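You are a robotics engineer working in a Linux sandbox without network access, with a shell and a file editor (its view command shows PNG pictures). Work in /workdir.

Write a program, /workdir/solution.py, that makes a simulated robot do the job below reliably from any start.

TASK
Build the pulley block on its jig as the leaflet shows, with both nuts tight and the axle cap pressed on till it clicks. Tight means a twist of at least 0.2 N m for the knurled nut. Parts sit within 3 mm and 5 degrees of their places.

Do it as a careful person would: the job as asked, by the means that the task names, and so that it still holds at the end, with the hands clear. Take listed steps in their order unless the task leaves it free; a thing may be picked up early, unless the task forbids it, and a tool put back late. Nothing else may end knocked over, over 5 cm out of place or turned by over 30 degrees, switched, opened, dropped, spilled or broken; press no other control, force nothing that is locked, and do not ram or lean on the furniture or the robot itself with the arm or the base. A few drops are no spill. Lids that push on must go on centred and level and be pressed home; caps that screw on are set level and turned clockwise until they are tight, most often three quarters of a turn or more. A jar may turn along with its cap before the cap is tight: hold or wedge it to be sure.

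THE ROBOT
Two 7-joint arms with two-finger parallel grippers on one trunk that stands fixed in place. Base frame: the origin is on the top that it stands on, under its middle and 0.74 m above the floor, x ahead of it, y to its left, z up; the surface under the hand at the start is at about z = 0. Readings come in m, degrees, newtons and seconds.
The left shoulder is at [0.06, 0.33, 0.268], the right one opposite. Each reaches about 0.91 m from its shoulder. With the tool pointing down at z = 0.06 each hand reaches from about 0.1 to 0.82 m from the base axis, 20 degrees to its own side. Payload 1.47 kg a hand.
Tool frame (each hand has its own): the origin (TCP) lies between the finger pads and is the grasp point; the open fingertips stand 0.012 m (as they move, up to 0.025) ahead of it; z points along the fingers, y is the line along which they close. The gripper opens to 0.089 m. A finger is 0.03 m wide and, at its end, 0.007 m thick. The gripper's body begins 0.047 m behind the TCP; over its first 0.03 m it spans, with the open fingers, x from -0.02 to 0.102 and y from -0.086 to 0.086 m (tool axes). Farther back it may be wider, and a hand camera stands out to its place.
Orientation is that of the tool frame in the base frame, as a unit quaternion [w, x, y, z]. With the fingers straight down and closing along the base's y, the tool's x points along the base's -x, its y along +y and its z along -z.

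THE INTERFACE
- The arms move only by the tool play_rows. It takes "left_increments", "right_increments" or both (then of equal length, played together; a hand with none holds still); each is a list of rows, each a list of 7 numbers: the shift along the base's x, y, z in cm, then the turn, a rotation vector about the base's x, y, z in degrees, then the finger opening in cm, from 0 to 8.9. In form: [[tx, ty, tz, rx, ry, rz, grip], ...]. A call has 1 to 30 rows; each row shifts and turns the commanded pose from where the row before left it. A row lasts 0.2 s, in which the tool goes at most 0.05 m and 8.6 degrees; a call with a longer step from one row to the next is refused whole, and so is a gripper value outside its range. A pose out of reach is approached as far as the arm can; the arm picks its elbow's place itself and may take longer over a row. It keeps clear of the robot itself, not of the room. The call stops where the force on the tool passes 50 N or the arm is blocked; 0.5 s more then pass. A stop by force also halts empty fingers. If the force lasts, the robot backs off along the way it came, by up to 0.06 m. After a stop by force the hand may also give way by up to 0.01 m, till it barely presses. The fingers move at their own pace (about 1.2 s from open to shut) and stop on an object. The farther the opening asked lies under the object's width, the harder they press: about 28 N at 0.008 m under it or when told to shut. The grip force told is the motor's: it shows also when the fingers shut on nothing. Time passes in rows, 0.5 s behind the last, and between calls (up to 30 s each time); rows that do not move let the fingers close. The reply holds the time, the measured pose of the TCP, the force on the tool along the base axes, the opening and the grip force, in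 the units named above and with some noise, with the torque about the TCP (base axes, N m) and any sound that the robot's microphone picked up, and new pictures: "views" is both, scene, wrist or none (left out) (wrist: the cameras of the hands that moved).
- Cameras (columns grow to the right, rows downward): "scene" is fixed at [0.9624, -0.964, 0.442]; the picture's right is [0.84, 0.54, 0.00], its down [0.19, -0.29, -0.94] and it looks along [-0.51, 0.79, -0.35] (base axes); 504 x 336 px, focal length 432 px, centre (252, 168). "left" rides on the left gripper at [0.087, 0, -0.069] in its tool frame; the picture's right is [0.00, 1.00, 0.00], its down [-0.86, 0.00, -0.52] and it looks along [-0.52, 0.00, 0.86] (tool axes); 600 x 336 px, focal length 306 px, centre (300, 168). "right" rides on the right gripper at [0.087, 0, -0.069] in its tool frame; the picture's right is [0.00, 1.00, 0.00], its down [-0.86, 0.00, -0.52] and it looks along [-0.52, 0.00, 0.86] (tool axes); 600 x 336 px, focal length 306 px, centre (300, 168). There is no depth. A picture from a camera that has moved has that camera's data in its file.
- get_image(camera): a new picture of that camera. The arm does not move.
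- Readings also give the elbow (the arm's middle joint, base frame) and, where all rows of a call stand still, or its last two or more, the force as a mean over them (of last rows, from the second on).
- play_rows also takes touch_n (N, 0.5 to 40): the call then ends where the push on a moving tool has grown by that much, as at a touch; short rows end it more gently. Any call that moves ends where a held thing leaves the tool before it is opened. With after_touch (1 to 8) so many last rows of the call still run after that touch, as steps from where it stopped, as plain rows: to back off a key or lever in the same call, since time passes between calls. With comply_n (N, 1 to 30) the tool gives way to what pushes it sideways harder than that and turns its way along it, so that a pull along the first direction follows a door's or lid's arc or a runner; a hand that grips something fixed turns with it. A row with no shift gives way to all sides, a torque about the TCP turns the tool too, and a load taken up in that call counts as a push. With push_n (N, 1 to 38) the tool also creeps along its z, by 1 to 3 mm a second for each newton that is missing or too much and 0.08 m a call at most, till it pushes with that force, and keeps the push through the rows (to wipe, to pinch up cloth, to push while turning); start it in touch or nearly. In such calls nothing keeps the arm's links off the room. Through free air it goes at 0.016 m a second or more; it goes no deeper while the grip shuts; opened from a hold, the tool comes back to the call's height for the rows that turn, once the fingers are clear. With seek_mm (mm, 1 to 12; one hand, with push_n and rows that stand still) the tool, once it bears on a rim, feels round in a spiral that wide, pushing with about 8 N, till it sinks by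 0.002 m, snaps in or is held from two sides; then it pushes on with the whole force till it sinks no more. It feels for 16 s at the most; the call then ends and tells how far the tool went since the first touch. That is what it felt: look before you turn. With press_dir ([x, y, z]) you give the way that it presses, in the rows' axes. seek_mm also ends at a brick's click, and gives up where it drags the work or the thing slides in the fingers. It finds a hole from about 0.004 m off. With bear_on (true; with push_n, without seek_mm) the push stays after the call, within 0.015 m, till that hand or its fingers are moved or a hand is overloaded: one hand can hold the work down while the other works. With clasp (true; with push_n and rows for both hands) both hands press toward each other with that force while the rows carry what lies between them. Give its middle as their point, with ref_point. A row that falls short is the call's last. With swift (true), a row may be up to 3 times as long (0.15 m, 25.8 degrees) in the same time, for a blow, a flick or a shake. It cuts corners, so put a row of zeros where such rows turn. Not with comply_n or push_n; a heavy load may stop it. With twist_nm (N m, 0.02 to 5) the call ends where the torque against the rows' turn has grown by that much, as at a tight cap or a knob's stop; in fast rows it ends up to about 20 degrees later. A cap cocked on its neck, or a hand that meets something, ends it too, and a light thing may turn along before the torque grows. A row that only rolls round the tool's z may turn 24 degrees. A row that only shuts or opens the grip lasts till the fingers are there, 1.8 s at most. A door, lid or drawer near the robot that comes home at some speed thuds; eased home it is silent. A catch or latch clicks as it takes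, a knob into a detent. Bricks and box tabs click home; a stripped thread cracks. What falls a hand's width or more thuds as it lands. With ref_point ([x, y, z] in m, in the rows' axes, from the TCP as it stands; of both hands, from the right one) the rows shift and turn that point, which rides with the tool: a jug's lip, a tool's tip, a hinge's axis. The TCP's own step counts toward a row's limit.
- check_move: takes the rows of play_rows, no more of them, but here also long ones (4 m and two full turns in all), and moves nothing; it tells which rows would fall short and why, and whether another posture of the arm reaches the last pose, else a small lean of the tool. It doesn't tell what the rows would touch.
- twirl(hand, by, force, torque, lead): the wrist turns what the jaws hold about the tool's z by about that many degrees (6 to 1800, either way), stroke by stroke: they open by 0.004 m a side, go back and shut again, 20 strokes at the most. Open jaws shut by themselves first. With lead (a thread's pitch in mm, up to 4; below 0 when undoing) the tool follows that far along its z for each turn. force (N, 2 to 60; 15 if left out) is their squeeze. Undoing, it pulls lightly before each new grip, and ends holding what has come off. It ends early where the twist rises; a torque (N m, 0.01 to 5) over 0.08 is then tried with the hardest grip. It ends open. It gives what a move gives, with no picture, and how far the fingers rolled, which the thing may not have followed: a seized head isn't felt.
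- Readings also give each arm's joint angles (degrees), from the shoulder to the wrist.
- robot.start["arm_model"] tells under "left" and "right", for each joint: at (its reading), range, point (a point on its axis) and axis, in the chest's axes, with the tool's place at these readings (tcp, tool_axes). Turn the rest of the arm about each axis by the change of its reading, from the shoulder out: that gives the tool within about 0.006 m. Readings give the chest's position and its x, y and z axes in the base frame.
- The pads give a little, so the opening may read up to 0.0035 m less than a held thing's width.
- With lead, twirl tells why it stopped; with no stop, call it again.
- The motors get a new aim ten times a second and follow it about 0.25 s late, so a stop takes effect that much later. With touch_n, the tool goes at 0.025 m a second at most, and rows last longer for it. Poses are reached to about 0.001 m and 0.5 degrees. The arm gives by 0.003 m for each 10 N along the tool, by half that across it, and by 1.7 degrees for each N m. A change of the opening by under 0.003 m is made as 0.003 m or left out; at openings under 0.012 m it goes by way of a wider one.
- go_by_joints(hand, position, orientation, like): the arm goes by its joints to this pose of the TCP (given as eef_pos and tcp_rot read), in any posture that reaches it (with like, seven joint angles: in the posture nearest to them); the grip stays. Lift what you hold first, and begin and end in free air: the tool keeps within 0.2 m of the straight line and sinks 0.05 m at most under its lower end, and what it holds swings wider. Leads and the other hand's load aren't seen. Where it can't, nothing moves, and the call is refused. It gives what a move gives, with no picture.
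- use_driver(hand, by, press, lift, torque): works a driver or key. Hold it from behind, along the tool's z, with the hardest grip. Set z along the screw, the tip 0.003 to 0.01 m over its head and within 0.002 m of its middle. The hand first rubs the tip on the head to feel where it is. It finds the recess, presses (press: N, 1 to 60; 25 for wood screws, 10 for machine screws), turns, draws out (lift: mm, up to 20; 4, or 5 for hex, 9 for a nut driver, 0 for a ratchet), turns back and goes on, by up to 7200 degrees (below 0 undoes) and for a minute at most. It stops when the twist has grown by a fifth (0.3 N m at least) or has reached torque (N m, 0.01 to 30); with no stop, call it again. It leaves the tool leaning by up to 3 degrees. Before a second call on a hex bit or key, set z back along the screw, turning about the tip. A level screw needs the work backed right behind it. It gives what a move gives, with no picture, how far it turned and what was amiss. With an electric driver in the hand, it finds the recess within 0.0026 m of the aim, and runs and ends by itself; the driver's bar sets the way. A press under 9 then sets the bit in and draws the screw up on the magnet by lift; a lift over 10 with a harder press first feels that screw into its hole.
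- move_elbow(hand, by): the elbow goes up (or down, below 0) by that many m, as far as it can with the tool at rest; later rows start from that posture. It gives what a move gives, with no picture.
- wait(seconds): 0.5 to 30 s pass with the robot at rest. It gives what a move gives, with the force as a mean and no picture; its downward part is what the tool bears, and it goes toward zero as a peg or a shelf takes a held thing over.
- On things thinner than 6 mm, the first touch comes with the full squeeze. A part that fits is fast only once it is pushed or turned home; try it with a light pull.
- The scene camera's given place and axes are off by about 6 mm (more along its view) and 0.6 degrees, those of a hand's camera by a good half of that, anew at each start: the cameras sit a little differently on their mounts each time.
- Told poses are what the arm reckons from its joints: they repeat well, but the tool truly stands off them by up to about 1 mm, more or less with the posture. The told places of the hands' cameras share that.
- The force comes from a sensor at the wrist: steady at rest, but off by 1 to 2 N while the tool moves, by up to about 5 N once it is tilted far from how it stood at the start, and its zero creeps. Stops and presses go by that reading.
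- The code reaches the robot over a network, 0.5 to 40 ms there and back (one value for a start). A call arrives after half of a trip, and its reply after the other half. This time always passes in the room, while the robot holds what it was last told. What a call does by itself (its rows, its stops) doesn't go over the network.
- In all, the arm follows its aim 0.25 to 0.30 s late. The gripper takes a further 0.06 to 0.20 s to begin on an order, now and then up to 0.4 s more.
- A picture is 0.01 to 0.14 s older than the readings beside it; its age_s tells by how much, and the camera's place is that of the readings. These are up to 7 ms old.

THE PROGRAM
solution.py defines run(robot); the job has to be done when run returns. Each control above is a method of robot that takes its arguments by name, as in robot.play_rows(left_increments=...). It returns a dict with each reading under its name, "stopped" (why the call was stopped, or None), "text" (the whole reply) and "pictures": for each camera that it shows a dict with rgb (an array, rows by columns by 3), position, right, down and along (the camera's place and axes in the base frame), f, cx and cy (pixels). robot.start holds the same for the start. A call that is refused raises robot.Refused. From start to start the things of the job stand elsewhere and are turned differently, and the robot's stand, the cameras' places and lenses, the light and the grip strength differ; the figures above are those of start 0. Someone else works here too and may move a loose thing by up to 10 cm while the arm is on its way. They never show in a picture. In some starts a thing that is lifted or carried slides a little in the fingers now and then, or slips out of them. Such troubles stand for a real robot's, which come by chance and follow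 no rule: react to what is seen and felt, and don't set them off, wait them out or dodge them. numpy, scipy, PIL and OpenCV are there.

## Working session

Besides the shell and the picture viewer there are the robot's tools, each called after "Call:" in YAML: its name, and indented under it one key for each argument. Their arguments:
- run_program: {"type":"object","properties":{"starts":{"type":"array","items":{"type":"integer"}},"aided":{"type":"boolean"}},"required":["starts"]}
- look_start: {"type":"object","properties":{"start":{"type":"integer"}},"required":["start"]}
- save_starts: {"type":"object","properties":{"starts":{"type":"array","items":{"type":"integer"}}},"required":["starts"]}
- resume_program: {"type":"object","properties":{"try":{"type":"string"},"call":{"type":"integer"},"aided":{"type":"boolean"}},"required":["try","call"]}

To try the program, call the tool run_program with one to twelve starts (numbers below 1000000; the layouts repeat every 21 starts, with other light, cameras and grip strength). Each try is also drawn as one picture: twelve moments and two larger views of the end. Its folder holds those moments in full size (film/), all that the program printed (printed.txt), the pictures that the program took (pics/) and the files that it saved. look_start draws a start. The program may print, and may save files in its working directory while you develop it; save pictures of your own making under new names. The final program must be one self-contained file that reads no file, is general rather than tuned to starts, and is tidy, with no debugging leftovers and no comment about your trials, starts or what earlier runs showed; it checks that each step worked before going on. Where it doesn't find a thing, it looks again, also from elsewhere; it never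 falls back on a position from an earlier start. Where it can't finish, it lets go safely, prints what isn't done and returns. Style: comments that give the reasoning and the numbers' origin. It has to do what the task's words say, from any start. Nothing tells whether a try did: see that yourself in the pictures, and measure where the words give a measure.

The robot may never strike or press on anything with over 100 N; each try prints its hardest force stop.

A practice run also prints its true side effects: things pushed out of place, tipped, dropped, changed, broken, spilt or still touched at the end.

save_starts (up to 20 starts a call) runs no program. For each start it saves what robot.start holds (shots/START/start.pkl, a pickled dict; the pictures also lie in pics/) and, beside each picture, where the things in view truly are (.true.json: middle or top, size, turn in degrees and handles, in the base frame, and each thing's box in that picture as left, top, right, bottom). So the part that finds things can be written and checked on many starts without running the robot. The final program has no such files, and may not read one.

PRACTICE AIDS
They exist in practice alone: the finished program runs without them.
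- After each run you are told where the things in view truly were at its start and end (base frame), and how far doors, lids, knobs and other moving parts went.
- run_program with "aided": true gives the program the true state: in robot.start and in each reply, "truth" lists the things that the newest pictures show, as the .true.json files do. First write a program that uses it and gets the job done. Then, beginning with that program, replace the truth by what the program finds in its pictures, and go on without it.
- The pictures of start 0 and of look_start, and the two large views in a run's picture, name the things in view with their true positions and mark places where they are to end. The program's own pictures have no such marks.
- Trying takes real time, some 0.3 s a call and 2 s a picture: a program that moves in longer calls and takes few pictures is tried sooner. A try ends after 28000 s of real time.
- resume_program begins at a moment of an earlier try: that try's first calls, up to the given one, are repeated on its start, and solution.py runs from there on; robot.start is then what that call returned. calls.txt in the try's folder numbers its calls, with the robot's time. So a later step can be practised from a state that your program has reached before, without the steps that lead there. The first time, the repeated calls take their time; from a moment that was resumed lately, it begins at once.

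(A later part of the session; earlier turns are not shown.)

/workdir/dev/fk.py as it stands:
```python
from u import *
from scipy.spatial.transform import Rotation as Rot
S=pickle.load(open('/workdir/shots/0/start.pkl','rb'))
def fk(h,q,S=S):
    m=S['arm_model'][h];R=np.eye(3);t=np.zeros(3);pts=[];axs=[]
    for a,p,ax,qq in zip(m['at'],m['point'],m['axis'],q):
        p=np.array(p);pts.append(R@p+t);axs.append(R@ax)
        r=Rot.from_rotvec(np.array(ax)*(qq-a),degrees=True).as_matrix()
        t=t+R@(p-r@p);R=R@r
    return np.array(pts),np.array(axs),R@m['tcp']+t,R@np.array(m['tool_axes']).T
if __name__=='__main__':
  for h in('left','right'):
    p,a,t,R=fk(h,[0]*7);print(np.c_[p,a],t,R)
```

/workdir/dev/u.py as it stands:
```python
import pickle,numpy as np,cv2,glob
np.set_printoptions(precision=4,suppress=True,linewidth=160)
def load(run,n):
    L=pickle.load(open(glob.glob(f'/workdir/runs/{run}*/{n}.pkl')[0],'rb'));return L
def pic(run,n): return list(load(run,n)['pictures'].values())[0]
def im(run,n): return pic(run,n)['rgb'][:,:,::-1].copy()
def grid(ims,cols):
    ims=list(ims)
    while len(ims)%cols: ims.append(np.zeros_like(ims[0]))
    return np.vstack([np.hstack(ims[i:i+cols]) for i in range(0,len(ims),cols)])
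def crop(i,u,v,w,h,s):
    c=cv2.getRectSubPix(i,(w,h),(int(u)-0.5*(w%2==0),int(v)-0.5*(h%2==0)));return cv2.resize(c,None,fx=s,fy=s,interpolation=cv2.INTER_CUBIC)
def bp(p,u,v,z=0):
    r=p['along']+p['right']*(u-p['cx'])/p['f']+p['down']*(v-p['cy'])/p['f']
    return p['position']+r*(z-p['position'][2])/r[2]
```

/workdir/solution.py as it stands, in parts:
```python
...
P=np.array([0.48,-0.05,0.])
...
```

View /workdir/view/a.png

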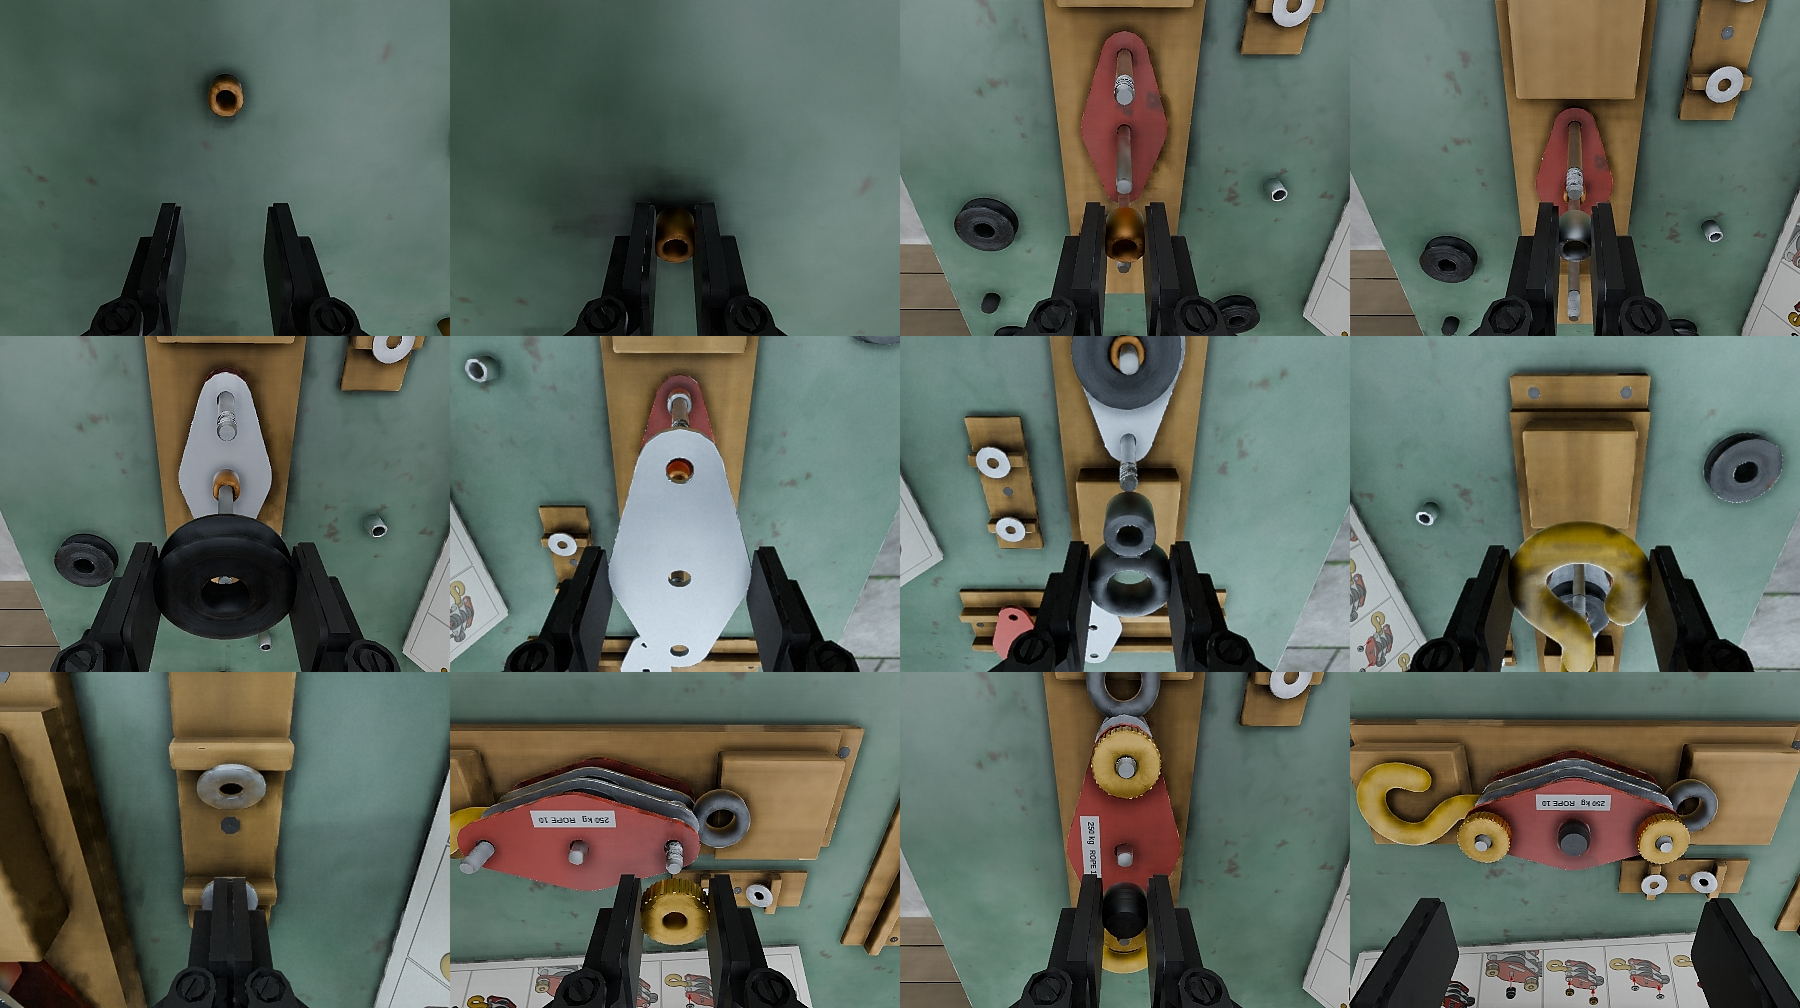

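```bash
cd /workdir
cat >> dev/base0.py <<'E'
def posture2(n,p,yaw,psi):
    sg=1 if n=='left' else -1;Z=np.array([0,0,1.]);S=np.array([0.06,0.33*sg,0.268]);d=np.array(p)-S
    hd=np.arctan2(d[1],d[0])+np.radians(psi);h=np.array([np.cos(hd),np.sin(hd),0])
    W=d-0.076*h+0.247*Z;a,b=0.29767,0.35128;D=np.linalg.norm(W);u=W/D
    A=np.arccos((a*a+D*D-b*b)/(2*a*D));K=np.arccos((b*b+D*D-a*a)/(2*b*D))+np.radians(12.76)
    th=np.arctan2(u@h,u[2])+np.arccos(np.cos(K)/np.hypot(u@h,u[2]));f=np.sin(th)*h+np.cos(th)*Z
    m=np.cross(u,f);m/=np.linalg.norm(m);e=Rot.from_rotvec(-m*(A+np.radians(10.16))).apply(u);el=S+a*Rot.from_rotvec(-m*A).apply(u)
    ang=lambda x,y,ax:np.arctan2(np.cross(x,y)@ax,x@y);o=[]
    for s in(1,-1):
        j1=np.arctan2(s*e[1],s*e[0]);k=np.array([-np.sin(j1),np.cos(j1),0])
        o.append(np.degrees([sg*j1,s*np.arccos(e[2])*1,sg*ang(k,m,e),A+np.radians(10.16)+K,sg*ang(m,np.cross(Z,h),f),np.pi-th,0])*[-1,1,-1,1,-1,1,1])
    q=min(o,key=lambda q:abs(q[2]));q[6]=(sg*(yaw-np.degrees(hd)))%360-180
    return q,el
E
cd dev; python3 - <<'E'
from base0 import *
from fk import *
np.set_printoptions(precision=3)
for n,p in(('left',[.252,.363]),('right',[.227,-.353])):
  for psi in(0,20,40,60,80):
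    for z in(.15,.03):
        q,el=posture2(n,p+[z],180,-psi if n=='left' else psi);P,A,t,R=fk(n,q)
        print(n,psi,z,q.round(0),el,np.linalg.norm(t+[0,0,.268]-(p+[z])).round(4),R[:,0].round(2),P[4]+[0,0,.268])
E
python3 - <<'E'
import json,numpy as np
for s in range(21):
    T=json.load(open(f'../shots/{s}/pics/000_scene.true.json'))['things']
    pl=sorted([t['centre'][:2]+[t['yaw']] for t in T if 'plate' in t['name'] or 'outer' in t['name']])
    print(s,'gaps',(np.diff([p[0] for p in pl])*1e3-58).round(),[p[1] for p in pl],[(t['name'].split()[1],*t['centre'][:2]) for t in T if t['centre'][0]<0.32])
E
```

```text
left 0 0.15 [-10. -60.  -0. 173.  -0.  67. -10.] [-0.163  0.292  0.461] 0.0002 [1. 0. 0.] [0.177 0.35  0.397]
left 0 0.03 [-10. -31.   0. 184.  -0.  27. -10.] [-0.046  0.312  0.546] 0.0003 [ 1.  0. -0.] [0.177 0.35  0.277]
left 20 0.15 [ 14. -64. -24. 172. -23.  71.  10.] [-0.17   0.408  0.44 ] 0.0002 [ 1.  0. -0.] [0.177 0.376 0.397]
left 20 0.03 [  8. -33. -32. 183. -35.  31.  10.] [-0.058  0.374  0.537] 0.0003 [ 1.  0. -0.] [0.177 0.376 0.277]
left 40 0.15 [ 38. -78. -44. 169. -43.  86.  30.] [-0.139  0.53   0.364] 0.0002 [1. 0. 0.] [0.186 0.401 0.397]
left 40 0.03 [ 32. -50. -68. 179. -67.  50.  30.] [-0.095  0.483  0.472] 0.0003 [ 1.  0. -0.] [0.186 0.401 0.277]
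left 60 0.15 [  63. -106.  -53.  166.  -57.  114.   50.] [-0.036  0.608  0.22 ] 0.0002 [ 1. -0.  0.] [0.203 0.421 0.397]
left 60 0.03 [ nan  nan  nan 174.  nan  nan  50.] [nan nan nan] nan [nan nan nan] [nan nan nan]
left 80 0.15 [  93. -133.  -43.  161.  -60.  145.   70.] [0.107 0.567 0.094] 0.0002 [1. 0. 0.] [0.226 0.435 0.397]
left 80 0.03 [ nan  nan  nan 169.  nan  nan  70.] [nan nan nan] nan [nan nan nan] [nan nan nan]
right 0 0.15 [ -8. -70.  -0. 176.  -0.  74.  -8.] [-0.196 -0.295  0.416] 0.0002 [ 1. -0.  0.] [ 0.152 -0.343  0.397]
right 0 0.03 [ -8. -44.  -0. 189.   0.  34.  -8.] [-0.104 -0.307  0.516] 0.0003 [ 1. -0.  0.] [ 0.152 -0.343  0.277]
right 20 0.15 [ 14. -74. -22. 175. -22.  78.  12.] [-0.196 -0.414  0.395] 0.0002 [ 1. -0.  0.] [ 0.153 -0.369  0.397]
right 20 0.03 [  5. -45. -35. 188. -40.  39.  12.] [-0.115 -0.376  0.504] 0.0003 [ 1. -0.  0.] [ 0.153 -0.369  0.277]
right 40 0.15 [ 37. -87. -41. 173. -41.  92.  32.] [-0.152 -0.532  0.324] 0.0002 [ 1. -0.  0.] [ 0.162 -0.394  0.397]
right 40 0.03 [ 28. -71. -75. 184. -76.  70.  32.] [-0.155 -0.504  0.376] 0.0002 [ 1. -0.  0.] [ 0.163 -0.393  0.277]
right 60 0.15 [  61. -109.  -49.  169.  -53.  116.   52.] [-0.044 -0.601  0.203] 0.0001 [ 1. -0.  0.] [ 0.18  -0.413  0.397]
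right 60 0.03 [ nan  nan  nan 179.  nan  nan  52.] [nan nan nan] nan [nan nan nan] [nan nan nan]
right 80 0.15 [  88. -132.  -43.  165.  -55.  142.   72.] [ 0.089 -0.574  0.1  ] 0.0001 [ 1. -0. -0.] [ 0.204 -0.425  0.397]
right 80 0.03 [ nan  nan  nan 174.  nan  nan  72.] [nan nan nan] nan [nan nan nan] [nan nan nan]
0 gaps [21. 23.] [-0.336, -0.305, -0.336] [('bush', 0.308, 0.271)]
1 gaps [31. 42.] [-0.22, -0.22, -0.207] []
2 gaps [28. 34.] [-0.22, -0.233, -0.22] [('eye', 0.289, -0.368), ('sheave', 0.298, 0.508), ('spacer', 0.311, 0.304)]
3 gaps [31. 25.] [-0.22, -0.22, -0.208] [('spacer', 0.313, 0.092), ('eye', 0.303, -0.418)]
4 gaps [31. 47.] [-0.22, -0.22, -0.202] [('eye', 0.299, -0.427)]
5 gaps [40. 22.] [-0.22, -0.234, -0.22] [('eye', 0.268, -0.343), ('sheave', 0.225, 0.318)]
6 gaps [30. 32.] [-0.27, -0.256, -0.27] [('sheave', 0.281, 0.355)]
7 gaps [31. 31.] [-0.32, -0.32, -0.32] [('eye', 0.227, -0.353)]
8 gaps [31. 31.] [-0.22, -0.22, -0.22] [('bush', 0.286, 0.217), ('sheave', 0.228, 0.373)]
9 gaps [31. 31.] [-0.32, -0.32, -0.32] [('sheave', 0.249, 0.311), ('spacer', 0.222, 0.389)]
10 gaps [31. 31.] [-0.32, -0.32, -0.32] [('eye', 0.26, -0.503), ('sheave', 0.211, 0.328)]
11 gaps [40. 20.] [-0.27, -0.288, -0.252] [('bush', 0.262, 0.405), ('spacer', 0.245, 0.253)]
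12 gaps [21. 54.] [-0.27, -0.286, -0.283] []
13 gaps [34. 22.] [-0.285, -0.257, -0.27] [('bush', 0.303, 0.002), ('spacer', 0.29, 0.097), ('bush', 0.305, 0.16)]
14 gaps [43. 19.] [-0.12, -0.106, -0.12] [('spacer', 0.262, 0.4)]
15 gaps [21. 41.] [-0.236, -0.204, -0.22] [('sheave', 0.268, 0.336)]
16 gaps [31. 19.] [-0.22, -0.22, -0.236] [('sheave', 0.312, 0.26)]
17 gaps [19. 27.] [-0.205, -0.22, -0.235] [('eye', 0.231, -0.257)]
18 gaps [19. 31.] [-0.208, -0.22, -0.22] [('bush', 0.3, 0.283)]
19 gaps [41. 28.] [-0.22, -0.205, -0.237] [('eye', 0.224, -0.297)]
20 gaps [31. 26.] [-0.22, -0.22, -0.205] [('sheave', 0.299, 0.402), ('eye', 0.221, -0.262)]/workdir/dev/base0.py:64: RuntimeWarning: invalid value encountered in arccos
  th=np.arctan2(u@h,u[2])+np.arccos(np.cos(K)/np.hypot(u@h,u[2]));f=np.sin(th)*h+np.cos(th)*Z
```

```bash
cd /workdir && ls dev runs view | head -100 && cat dev/base0.py
```

```text
dev:
ba0.py
base0.py
cal0.pkl
ef.py
fk.py
lay.py
mont.py
sum8.py
t.py
u.py

runs:
003_start0
004_start0
005_start0
006_start0
007_start0
007_start21
008_start0
008_start21
008_start42
008_start63

view:
a.png
b.png
m0.png
m1.png
m2.png
m3.png
m4.png
m5.png
import numpy as np, pickle, cv2
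from scipy.spatial.transform import Rotation as Rot
def R_of(q): return Rot.from_quat([q[1],q[2],q[3],q[0]])
def q_of(R):
    x,y,z,w=R.as_quat(); return [w,x,y,z]
DOWN=R_of([0,0,1,0])
def ori(yaw,pitch=0):
    return Rot.from_euler('z',yaw,degrees=True)*DOWN*Rot.from_euler('y',pitch,degrees=True)
class H:
    def __init__(s,robot,name):
        s.r=robot;s.n=name;s.last=robot.start;s.g=robot.start[name+'_grip_width']*100;s.sync()
    def sync(s):
        s.p=np.array(s.last[s.n+'_eef_pos']);s.R=R_of(s.last[s.n+'_tcp_rot'])
    def go(s,p=None,R=None,g=None,step=0.04,hold=0,**kw):
        p=s.p if p is None else np.array(p,float);R=s.R if R is None else R
        if g is not None:s.g=g
        d=p-s.p;rv=(R*s.R.inv()).as_rotvec(degrees=True)
        n=int(max(1,np.ceil(np.linalg.norm(d)/step),np.ceil(np.linalg.norm(rv)/8)))
        rows=[[*(d*100/n),*(rv/n),s.g]]*n+[[0]*6+[s.g]]*hold
        for i in range(0,len(rows),30):
            s.last=s.r.play_rows(**{s.n+'_increments':[[float(x) for x in r] for r in rows[i:i+30]]},**kw)
            if s.last['stopped']:
                print('STOP',s.last['stopped'][:75]);s.sync();return s.last
        s.p=p;s.R=R
        return s.last
    def joints(s,p,R,**kw):
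        s.last=s.r.go_by_joints(hand=s.n,position=[float(x) for x in p],orientation=[float(x) for x in q_of(R)],**kw);s.sync()
    def show(s,tag=''):
        L=s.last;n=s.n
        print(tag,'t',L['time_s'],'p',L[n+'_eef_pos'],'q',L[n+'_tcp_rot'],'F',L[n+'_force'],'M',L[n+'_moment'],'w',L[n+'_grip_width'],L[n+'_grip_force'],'J',L[n+'_joint angles'])
    def pic(s,name):
        L=s.r.get_image(camera=s.n);P=L['pictures'][s.n]
        pickle.dump(L,open(name+'.pkl','wb'));return P
    def shot(s,name,hold=2):
        s.last=s.r.play_rows(**{s.n+'_increments':[[0]*6+[float(s.g)]]*hold},views='wrist')
        pickle.dump(s.last,open(name+'.pkl','wb'))
    def err(s,tag=''):
        L=s.last;n=s.n
        print(tag,'t',L['time_s'],'p',L[n+'_eef_pos'],'e',((np.array(L[n+'_eef_pos'])-s.p)*1000).round(1),(R_of(L[n+'_tcp_rot'])*s.R.inv()).as_rotvec(degrees=True).round(2),'F',L[n+'_force'],'M',L[n+'_moment'],'w',L[n+'_grip_width'],L[n+'_grip_force'],L.get('sound',''))
CAM=np.array([0.087,0,-0.069])
def posture(n,p,yaw):
    sg=1 if n=='left' else -1
    dx,dy=p[0]-0.06,p[1]-0.33*sg;az=np.degrees(np.arctan2(dy,dx))
    wr,wz=np.hypot(dx,dy)-0.076,p[2]+0.247-0.268;a,b=0.29767,0.35128;D=np.hypot(wr,wz);g=np.degrees(np.arctan2(wr,wz))
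    j2=g-np.degrees(np.arccos((a*a+D*D-b*b)/(2*a*D)))-10.16
    j24=g+np.degrees(np.arccos((b*b+D*D-a*a)/(2*b*D)))+12.76
    return [float(x) for x in(-sg*az,j2,0,j24-j2,0,180-j24,(sg*(yaw-az))%360-180)]
def fly(h,p,yaw):
    h.joints(p,ori(yaw),like=posture(h.n,p,yaw));h.p=np.array(p,float);h.R=ori(yaw)
    if h.last['stopped']:print('STOP',h.last['stopped']);h.sync()
def truth(h,name,near):
    T=[t for t in h.last['truth'] if t['name']==name];return min(T,key=lambda t:np.linalg.norm(np.array(t['centre'][:2])-near))
def E(h): return (np.array(h.last[h.n+'_eef_pos'])-h.p)
def rows(h,rs,**kw):
    h.last=h.r.play_rows(**{h.n+'_increments':[[float(x*100) for x in r]+[0,0,0,float(h.g)] for r in rs]},**kw);h.p=h.p+np.sum(rs,axis=0)
    if h.last['stopped']:print('STOP',h.last['stopped'][:250]);h.sync()
def extra(h):
    return {k:v for k,v in h.last.items() if not k.startswith(('left_','right_','chest','text','truth','pictures','time_s','left joints','right joints'))}
def posture2(n,p,yaw,psi):
    sg=1 if n=='left' else -1;Z=np.array([0,0,1.]);S=np.array([0.06,0.33*sg,0.268]);d=np.array(p)-S
    hd=np.arctan2(d[1],d[0])+np.radians(psi);h=np.array([np.cos(hd),np.sin(hd),0])
    W=d-0.076*h+0.247*Z;a,b=0.29767,0.35128;D=np.linalg.norm(W);u=W/D
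    A=np.arccos((a*a+D*D-b*b)/(2*a*D));K=np.arccos((b*b+D*D-a*a)/(2*b*D))+np.radians(12.76)
    th=np.arctan2(u@h,u[2])+np.arccos(np.cos(K)/np.hypot(u@h,u[2]));f=np.sin(th)*h+np.cos(th)*Z
    m=np.cross(u,f);m/=np.linalg.norm(m);e=Rot.from_rotvec(-m*(A+np.radians(10.16))).apply(u);el=S+a*Rot.from_rotvec(-m*A).apply(u)
    ang=lambda x,y,ax:np.arctan2(np.cross(x,y)@ax,x@y);o=[]
    for s in(1,-1):
        j1=np.arctan2(s*e[1],s*e[0]);k=np.array([-np.sin(j1),np.cos(j1),0])
        o.append(np.degrees([sg*j1,s*np.arccos(e[2])*1,sg*ang(k,m,e),A+np.radians(10.16)+K,sg*ang(m,np.cross(Z,h),f),np.pi-th,0])*[-1,1,-1,1,-1,1,1])
    q=min(o,key=lambda q:abs(q[2]));q[6]=(sg*(yaw-np.degrees(hd)))%360-180
    return q,el
```

```bash
cd /workdir && cat dev/ef.py && cat dev/u.py && cat dev/fk.py
```

```text
from u import *
from scipy.optimize import least_squares
from scipy.spatial.transform import Rotation as Rot
from scipy.ndimage import map_coordinates
class Cam:
    def __init__(s,p,x=np.zeros(7),pos=None):
        A=np.c_[p['right'],p['down'],p['along']]
        s.o=(p['position'] if pos is None else pos)+A@x[:3]/1000;s.A=A@Rot.from_rotvec(x[3:6],degrees=True).as_matrix();s.f=p['f']*(1+x[6]/100);s.c=np.array([p['cx']-.5,p['cy']-.5])
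    def proj(s,P):
        q=(P-s.o)@s.A;return q[...,:2]/q[...,2:]*s.f+s.c
    def bp(s,uv,z):
        r=np.r_[(np.array(uv)-s.c)/s.f,1]@s.A.T;return s.o+r*(z-s.o[2])/r[2]
def feat(rgb):
    lab=cv2.cvtColor(rgb.astype(np.float32)/255,cv2.COLOR_RGB2Lab);return cv2.GaussianBlur(lab*np.float32([1,1.5,1.5]),(0,0),0.6)
def search(F,uv,n,reach):
    s=np.arange(-reach-0.5,reach+0.51,0.25);t=np.c_[-n[:,1],n[:,0]]
    pr=0
    for k in(-1,0,1):
        q=(uv+k*t)[:,None]+s[None,:,None]*n[:,None]
        pr=pr+cv2.remap(F,q[...,0].astype(np.float32),q[...,1].astype(np.float32),cv2.INTER_CUBIC,borderMode=cv2.BORDER_REPLICATE)/3
    g=np.linalg.norm(pr[:,4:]-pr[:,:-4],axis=2);s=s[2:-2]
    i=g.argmax(1);ok=(i>0)&(i<len(s)-1);i=i.clip(1,len(s)-2);r=np.arange(len(i))
    a,b,c=g[r,i-1],g[r,i],g[r,i+1]
    d=s[i]+0.25*0.5*(a-c)/np.minimum(a-2*b+c,-1e-6)
    ok&=(uv[:,0]>3)&(uv[:,0]<596)&(uv[:,1]>3)&(uv[:,1]<332)&(b>2)
    return np.where(ok,d,0),b,ok
def circ(c,r,z,n=40,a0=0,a1=2*np.pi):
    a=np.linspace(a0,a1,n,endpoint=False)+(a1-a0)/n/2
    return np.c_[c[0]+r*np.cos(a),c[1]+r*np.sin(a),np.full(n,z)],np.c_[-np.sin(a),np.cos(a),0*a]
def line(a,b,n):
    a=np.array(a,float);b=np.array(b,float);t=(np.arange(n)+.5)/n
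    return a+t[:,None]*(b-a),np.tile((b-a)/np.linalg.norm(b-a),(n,1))
def cat(L): return np.vstack([l[0] for l in L]),np.vstack([l[1] for l in L])
def plate(z,S=.048,r=.013,R=.029):
    a=np.arccos((R-r)/S);L=[circ((S,0),r,z,10,-a,a),circ((-S,0),r,z,10,np.pi-a,np.pi+a),circ((0,0),R,z,6,a,np.pi-a),circ((0,0),R,z,6,np.pi+a,2*np.pi-a)]
    for sx in(1,-1):
        for sy in(1,-1):
            e=[(sx*(S+r*np.cos(a)),sy*r*np.sin(a),z),(sx*R*np.cos(a),sy*R*np.sin(a),z)]
            L.append(line(*e[::sx*sy],14))
    return cat(L)
def place(m,x,y,yaw):
    R=Rot.from_euler('z',yaw,degrees=True).as_matrix();return m[0]@R.T+[x,y,0],m[1]@R.T
def fit(Fs,fun,x0,reaches=(8,4,2,1.5,1.5),prior=None,fs=.3):
    x=np.array(x0,float)
    for reach in reaches:
        T=[]
        for F,(cam,(P,t)) in zip(Fs,fun(x)):
            uv=cam.proj(P);d=cam.proj(P+t*1e-4)-uv;d/=np.linalg.norm(d,axis=1)[:,None];n=np.c_[-d[:,1],d[:,0]]
            o,b,ok=search(F,uv,n,reach);T.append((uv+n*o[:,None],n,ok))
        def res(x):
            r=[(((cam.proj(P)-q)*n).sum(1))[ok] for (cam,(P,t)),(q,n,ok) in zip(fun(x),T)]
            return np.concatenate(r+([prior(x)] if prior else []))
        r=least_squares(res,x,loss='cauchy',f_scale=max(fs,reach/5),diff_step=None,x_scale='jac');x=r.x
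    return x,r,T
def draw(rgb,cam,m,T=None,s=4,pad=10):
    uv=cam.proj(m[0]);lo=np.maximum(uv.min(0).astype(int)-pad,0);hi=uv.max(0).astype(int)+pad
    I=cv2.resize(rgb[lo[1]:hi[1],lo[0]:hi[0],::-1],None,fx=s,fy=s,interpolation=cv2.INTER_CUBIC)
    for p in uv: cv2.circle(I,tuple(np.round(((p-lo+.5)*s-.5)).astype(int).tolist()),1,(255,0,0),-1)
    if T is not None:
        for p in T[0][T[2]]: cv2.circle(I,tuple(np.round(((p-lo+.5)*s-.5)).astype(int).tolist()),1,(0,255,0),-1)
    return I
def pad(ims):
    h=max(i.shape[0] for i in ims);w=max(i.shape[1] for i in ims)
    return [cv2.copyMakeBorder(i,0,h-i.shape[0],0,w-i.shape[1],0) for i in ims]
def pin(cam,c,top,r,z0=.034,ch=0.001):
    d=np.array(c[:2])-cam.o[:2];D=np.linalg.norm(d);a=np.arctan2(d[1],d[0]);b=np.arccos(-r/D)
    e=lambda s,z:(c[0]+r*np.cos(a+s*b),c[1]+r*np.sin(a+s*b),z)
    return cat([line(e(-1,z0),e(-1,top-.003),20),line(e(1,top-.003),e(1,z0),20),circ(c,r-ch,top,10,a-1,a+1)])
def rect(rgb,cam,c,yaw,z,w,h,res,gridmm=10):
    u,v=np.meshgrid(np.arange(-w,w,res),np.arange(h,-h,-res));ca,sa=np.cos(np.radians(yaw)),np.sin(np.radians(yaw))
    P=np.dstack([c[0]+u*ca-v*sa,c[1]+u*sa+v*ca,0*u+z]);uv=cam.proj(P).astype(np.float32)
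    I=cv2.remap(rgb[:,:,::-1],uv[...,0],uv[...,1],cv2.INTER_CUBIC).copy()
    for a in np.arange(-300,301,gridmm):
        for b in np.arange(-300,301,gridmm):
            cv2.circle(I,(int((a/1e3+w)/res),int((h-b/1e3)/res)),2 if a%50==0 and b%50==0 else 1,(0,0,255) if a==0 or b==0 else (255,0,0),-1)
    return I
import pickle,numpy as np,cv2,glob
np.set_printoptions(precision=4,suppress=True,linewidth=160)
def load(run,n):
    L=pickle.load(open(glob.glob(f'/workdir/runs/{run}*/{n}.pkl')[0],'rb'));return L
def pic(run,n): return list(load(run,n)['pictures'].values())[0]
def im(run,n): return pic(run,n)['rgb'][:,:,::-1].copy()
def grid(ims,cols):
    ims=list(ims)
    while len(ims)%cols: ims.append(np.zeros_like(ims[0]))
    return np.vstack([np.hstack(ims[i:i+cols]) for i in range(0,len(ims),cols)])
def crop(i,u,v,w,h,s):
    c=cv2.getRectSubPix(i,(w,h),(int(u)-0.5*(w%2==0),int(v)-0.5*(h%2==0)));return cv2.resize(c,None,fx=s,fy=s,interpolation=cv2.INTER_CUBIC)
def bp(p,u,v,z=0):
    r=p['along']+p['right']*(u-p['cx'])/p['f']+p['down']*(v-p['cy'])/p['f']
    return p['position']+r*(z-p['position'][2])/r[2]
from u import *
from scipy.spatial.transform import Rotation as Rot
S=pickle.load(open('/workdir/shots/0/start.pkl','rb'))
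def fk(h,q,S=S):
    m=S['arm_model'][h];R=np.eye(3);t=np.zeros(3);pts=[];axs=[]
    for a,p,ax,qq in zip(m['at'],m['point'],m['axis'],q):
        p=np.array(p);pts.append(R@p+t);axs.append(R@ax)
        r=Rot.from_rotvec(np.array(ax)*(qq-a),degrees=True).as_matrix()
        t=t+R@(p-r@p);R=R@r
    return np.array(pts),np.array(axs),R@m['tcp']+t,R@np.array(m['tool_axes']).T
if __name__=='__main__':
  for h in('left','right'):
    p,a,t,R=fk(h,[0]*7);print(np.c_[p,a],t,R)
```

```bash
cd /workdir && diff dev/base0.py solution.py | sed 's/^> //' | head -300
```

```text
59,71c59,134
< def posture2(n,p,yaw,psi):
<     sg=1 if n=='left' else -1;Z=np.array([0,0,1.]);S=np.array([0.06,0.33*sg,0.268]);d=np.array(p)-S
<     hd=np.arctan2(d[1],d[0])+np.radians(psi);h=np.array([np.cos(hd),np.sin(hd),0])
<     W=d-0.076*h+0.247*Z;a,b=0.29767,0.35128;D=np.linalg.norm(W);u=W/D
<     A=np.arccos((a*a+D*D-b*b)/(2*a*D));K=np.arccos((b*b+D*D-a*a)/(2*b*D))+np.radians(12.76)
<     th=np.arctan2(u@h,u[2])+np.arccos(np.cos(K)/np.hypot(u@h,u[2]));f=np.sin(th)*h+np.cos(th)*Z
<     m=np.cross(u,f);m/=np.linalg.norm(m);e=Rot.from_rotvec(-m*(A+np.radians(10.16))).apply(u);el=S+a*Rot.from_rotvec(-m*A).apply(u)
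<     ang=lambda x,y,ax:np.arctan2(np.cross(x,y)@ax,x@y);o=[]
<     for s in(1,-1):
<         j1=np.arctan2(s*e[1],s*e[0]);k=np.array([-np.sin(j1),np.cos(j1),0])
<         o.append(np.degrees([sg*j1,s*np.arccos(e[2])*1,sg*ang(k,m,e),A+np.radians(10.16)+K,sg*ang(m,np.cross(Z,h),f),np.pi-th,0])*[-1,1,-1,1,-1,1,1])
<     q=min(o,key=lambda q:abs(q[2]));q[6]=(sg*(yaw-np.degrees(hd)))%360-180
<     return q,el
---
def reach(w): return np.interp(w,[0,14,24,34,52,58,70,89],[24.1,25,25.1,24.6,22.4,21.3,18.6,12.3])/1000
P=np.array([0.48,-0.05,0.])
def cal(h,sg):
    k=0
    for yaw,offs in ((90,[[-0.01,0.05,0.15],[-0.03,-0.05,0.2]]),(180,[[0,0,0.15]]),(270,[[-0.01,0.05,0.15],[-0.03,-0.05,0.2]])):
        for off in offs:
            fly(h,P+[0,0,off[2]]-ori(sg*yaw).apply([off[0],off[1],0]),sg*yaw);h.shot(f'cal_{h.n}_{k:02d}');k+=1
def pick(h,name,c,z0,yaw,w,up,margin=1.6,touch=False,g=0):
    c=np.array([*c,0.]);R=ori(yaw)
    fly(h,c+[0,0,0.15],yaw)
    h.go(c+[0,0,z0+0.08]-R.apply([0.04,0,0]),g=w/10+margin,hold=2);h.shot(name+'_look')
    z=z0+up+reach(w)
    h.go(c+[0,0,z+0.02])
    if touch:
        h.go(c+[0,0,z+0.003],g=w/10+0.6);h.go(c+[0,0,z-0.002],step=0.0007,touch_n=2);h.err(name+' touch')
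        if h.last['stopped']: z=h.p[2]+reach(w)-reach(w+6)
        else: z=h.p[2]
    h.go(c+[0,0,z]);h.go(g=g);h.shot(name+'_shut');h.err(name+' shut');h.below=h.last[h.n+'_eef_pos'][2]-z0
    h.go(c+[0,0,0.15],step=0.03);h.err(name+' up')
def put(h,name,k,yaw,w,seat,off=(0,0),release=True,push=4):
    R=ori(yaw);q=P+[0,0.048*k,0]-R.apply([*off,0]);top=0.096 if k==0 and 'pl' not in name else 0.104
    fly(h,q+[0,0,0.15],yaw);h.shot(name+'_over')
    for t in h.last['truth']:
        if t['centre'][2]>0.11 and t['name']!='leaflet':print('   truth',t['name'],t['centre'],t['yaw'],t['tilt'],'hand',h.last[h.n+'_eef_pos'])
    h.go(q+[0,0,top+h.below+0.003],hold=1)
    h.go(q+[0,0,top+h.below-0.005],step=0.001,touch_n=2.5);h.err(name+' enter')
    if h.last['stopped']: print('   bottom at',round(h.p[2]-h.below,4))
    if not release: return
    for a in range(3):
        if h.last['stopped']:
            rows(h,[[0,0,0]]*2,push_n=push,seek_mm=3);h.err('   seek');print('  ',h.last.get(f'the {h.n} tool went since the first touch'));h.sync()
            h.last['stopped']=None
        else:
            h.go([*h.p[:2],seat+h.below-0.001],step=0.003,touch_n=3);h.err(name+' down')
        zb=h.last[h.n+'_eef_pos'][2]-h.below;print('   bottom at',round(zb,4))
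        if zb<seat+0.002:break
    h.go(g=w/10+0.8);h.go([*h.p[:2],0.15],step=0.025);h.shot(name+'_done')
def run(robot):
    L=H(robot,'left');Rr=H(robot,'right');V=int(robot.start['left_eef_pos'][0]*1e4)%2;print('variant',V)
    parkR=lambda:fly(Rr,[0.35,-0.5,0.2],-180)
    parkL=lambda:fly(L,[0.35,0.45,0.2],180)
    parkL();cal(Rr,-1);parkR();cal(L,1)
    bush=[(.501,.453),(.308,.271),(.252,.363)];sh=[(.615,.245),(.354,.186),(.603,.053)];sp=[(.578,.339),(.387,.399),(.434,.166),(.354,.012)]
    for i in range(3):
        seat=0.028+0.019*i
        pick(L,f'bush{i}',bush[i],0,180,16,.005);put(L,f'bush{i}',0,90,16,seat)
        pick(L,f'sheave{i}',sh[i],0,180,52,.0012);put(L,f'sheave{i}',0,90,52,seat)
        if i!=1:
            for k in(-1,1):
                pick(L,f'spacer{i}{k+1}',sp.pop(0),0,270 if len(sp)==0 else 180,14,.006);put(L,f'spacer{i}{k+1}',k,90,14,seat)
            parkL()
        else:
            parkL();d=lambda a:np.array([np.cos(np.radians(a)),np.sin(np.radians(a))])
            pick(Rr,'eye',np.array([.357,-.572])-0.01*d(78),0,78-180,32,.002);put(Rr,'eye',-1,-90,32,seat,(0.0275,0))
            if V: pick(Rr,'hook',np.array([.553,-.521])+0.02*d(-58),0,-58+180,57,.002);put(Rr,'hook',1,-90,57,seat,(-0.063,0),push=2)
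            else: pick(Rr,'hook',np.array([.553,-.521])-0.031*d(-58),0,-58+180,18,.002);put(Rr,'hook',1,-90,18,seat,(-0.012,0))
        c,yaw,th=[((.526,-.336),85,3),((.445,-.305),88,3),((.366,-.336),88,4)][i]
        if V: pick(Rr,f'pl{i}',c,.018,yaw-180,58,0,margin=1.0,touch=True);put(Rr,f'pl{i}',0,-90,58,seat+.016)
        else:
            o=0.0125*np.sign(c[1]+.32)
            pick(Rr,f'pl{i}',np.array(c)-ori(yaw-180).apply([o,0,0])[:2],.018,yaw-180,58,-0.002,margin=1.0,touch=True);put(Rr,f'pl{i}',0,-90,58,seat+.016,(o,0))
        if i<2: parkR()
    for k,c in((-1,(.383,-.185)),(1,(.382,-.125))):
        pick(Rr,f'washer{k+1}',c,.015,-180 if k<0 else -270,24,0,margin=1.0,touch=k>0);put(Rr,f'washer{k+1}',k,-90,24,.086)
    parkR()
    for k,c in((-1,(.48,.245)),(1,(.479,.317))):
        n=f'nut{k+1}'
        pick(L,n,c,0,180,27,.003);put(L,n,k,180,27,.088,release=False)
        for a in range(6):
            L.last=robot.twirl(hand='left',by=1800,force=15,torque=0.3,lead=1.25);L.sync();L.show('twirl');print(extra(L))
            if L.last['stopped']:break
        L.g=L.last['left_grip_width']*100;L.go([*L.p[:2],0.15]);L.shot(n+'_done')
    pick(L,'cap',(.626,.165),0,180,18,.003);put(L,'cap',0,90,18,.086,release=False)
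    rows(L,[[0,0,0]]*15,push_n=28);L.err('press');print(extra(L));L.sync()
    L.go(g=3);L.go([*L.p[:2],0.15]);L.shot('cap_done');fly(L,P+[0,0,0.17],180);L.go(g=8.9);L.shot('end');parkL()
    print('.'*1500)
```

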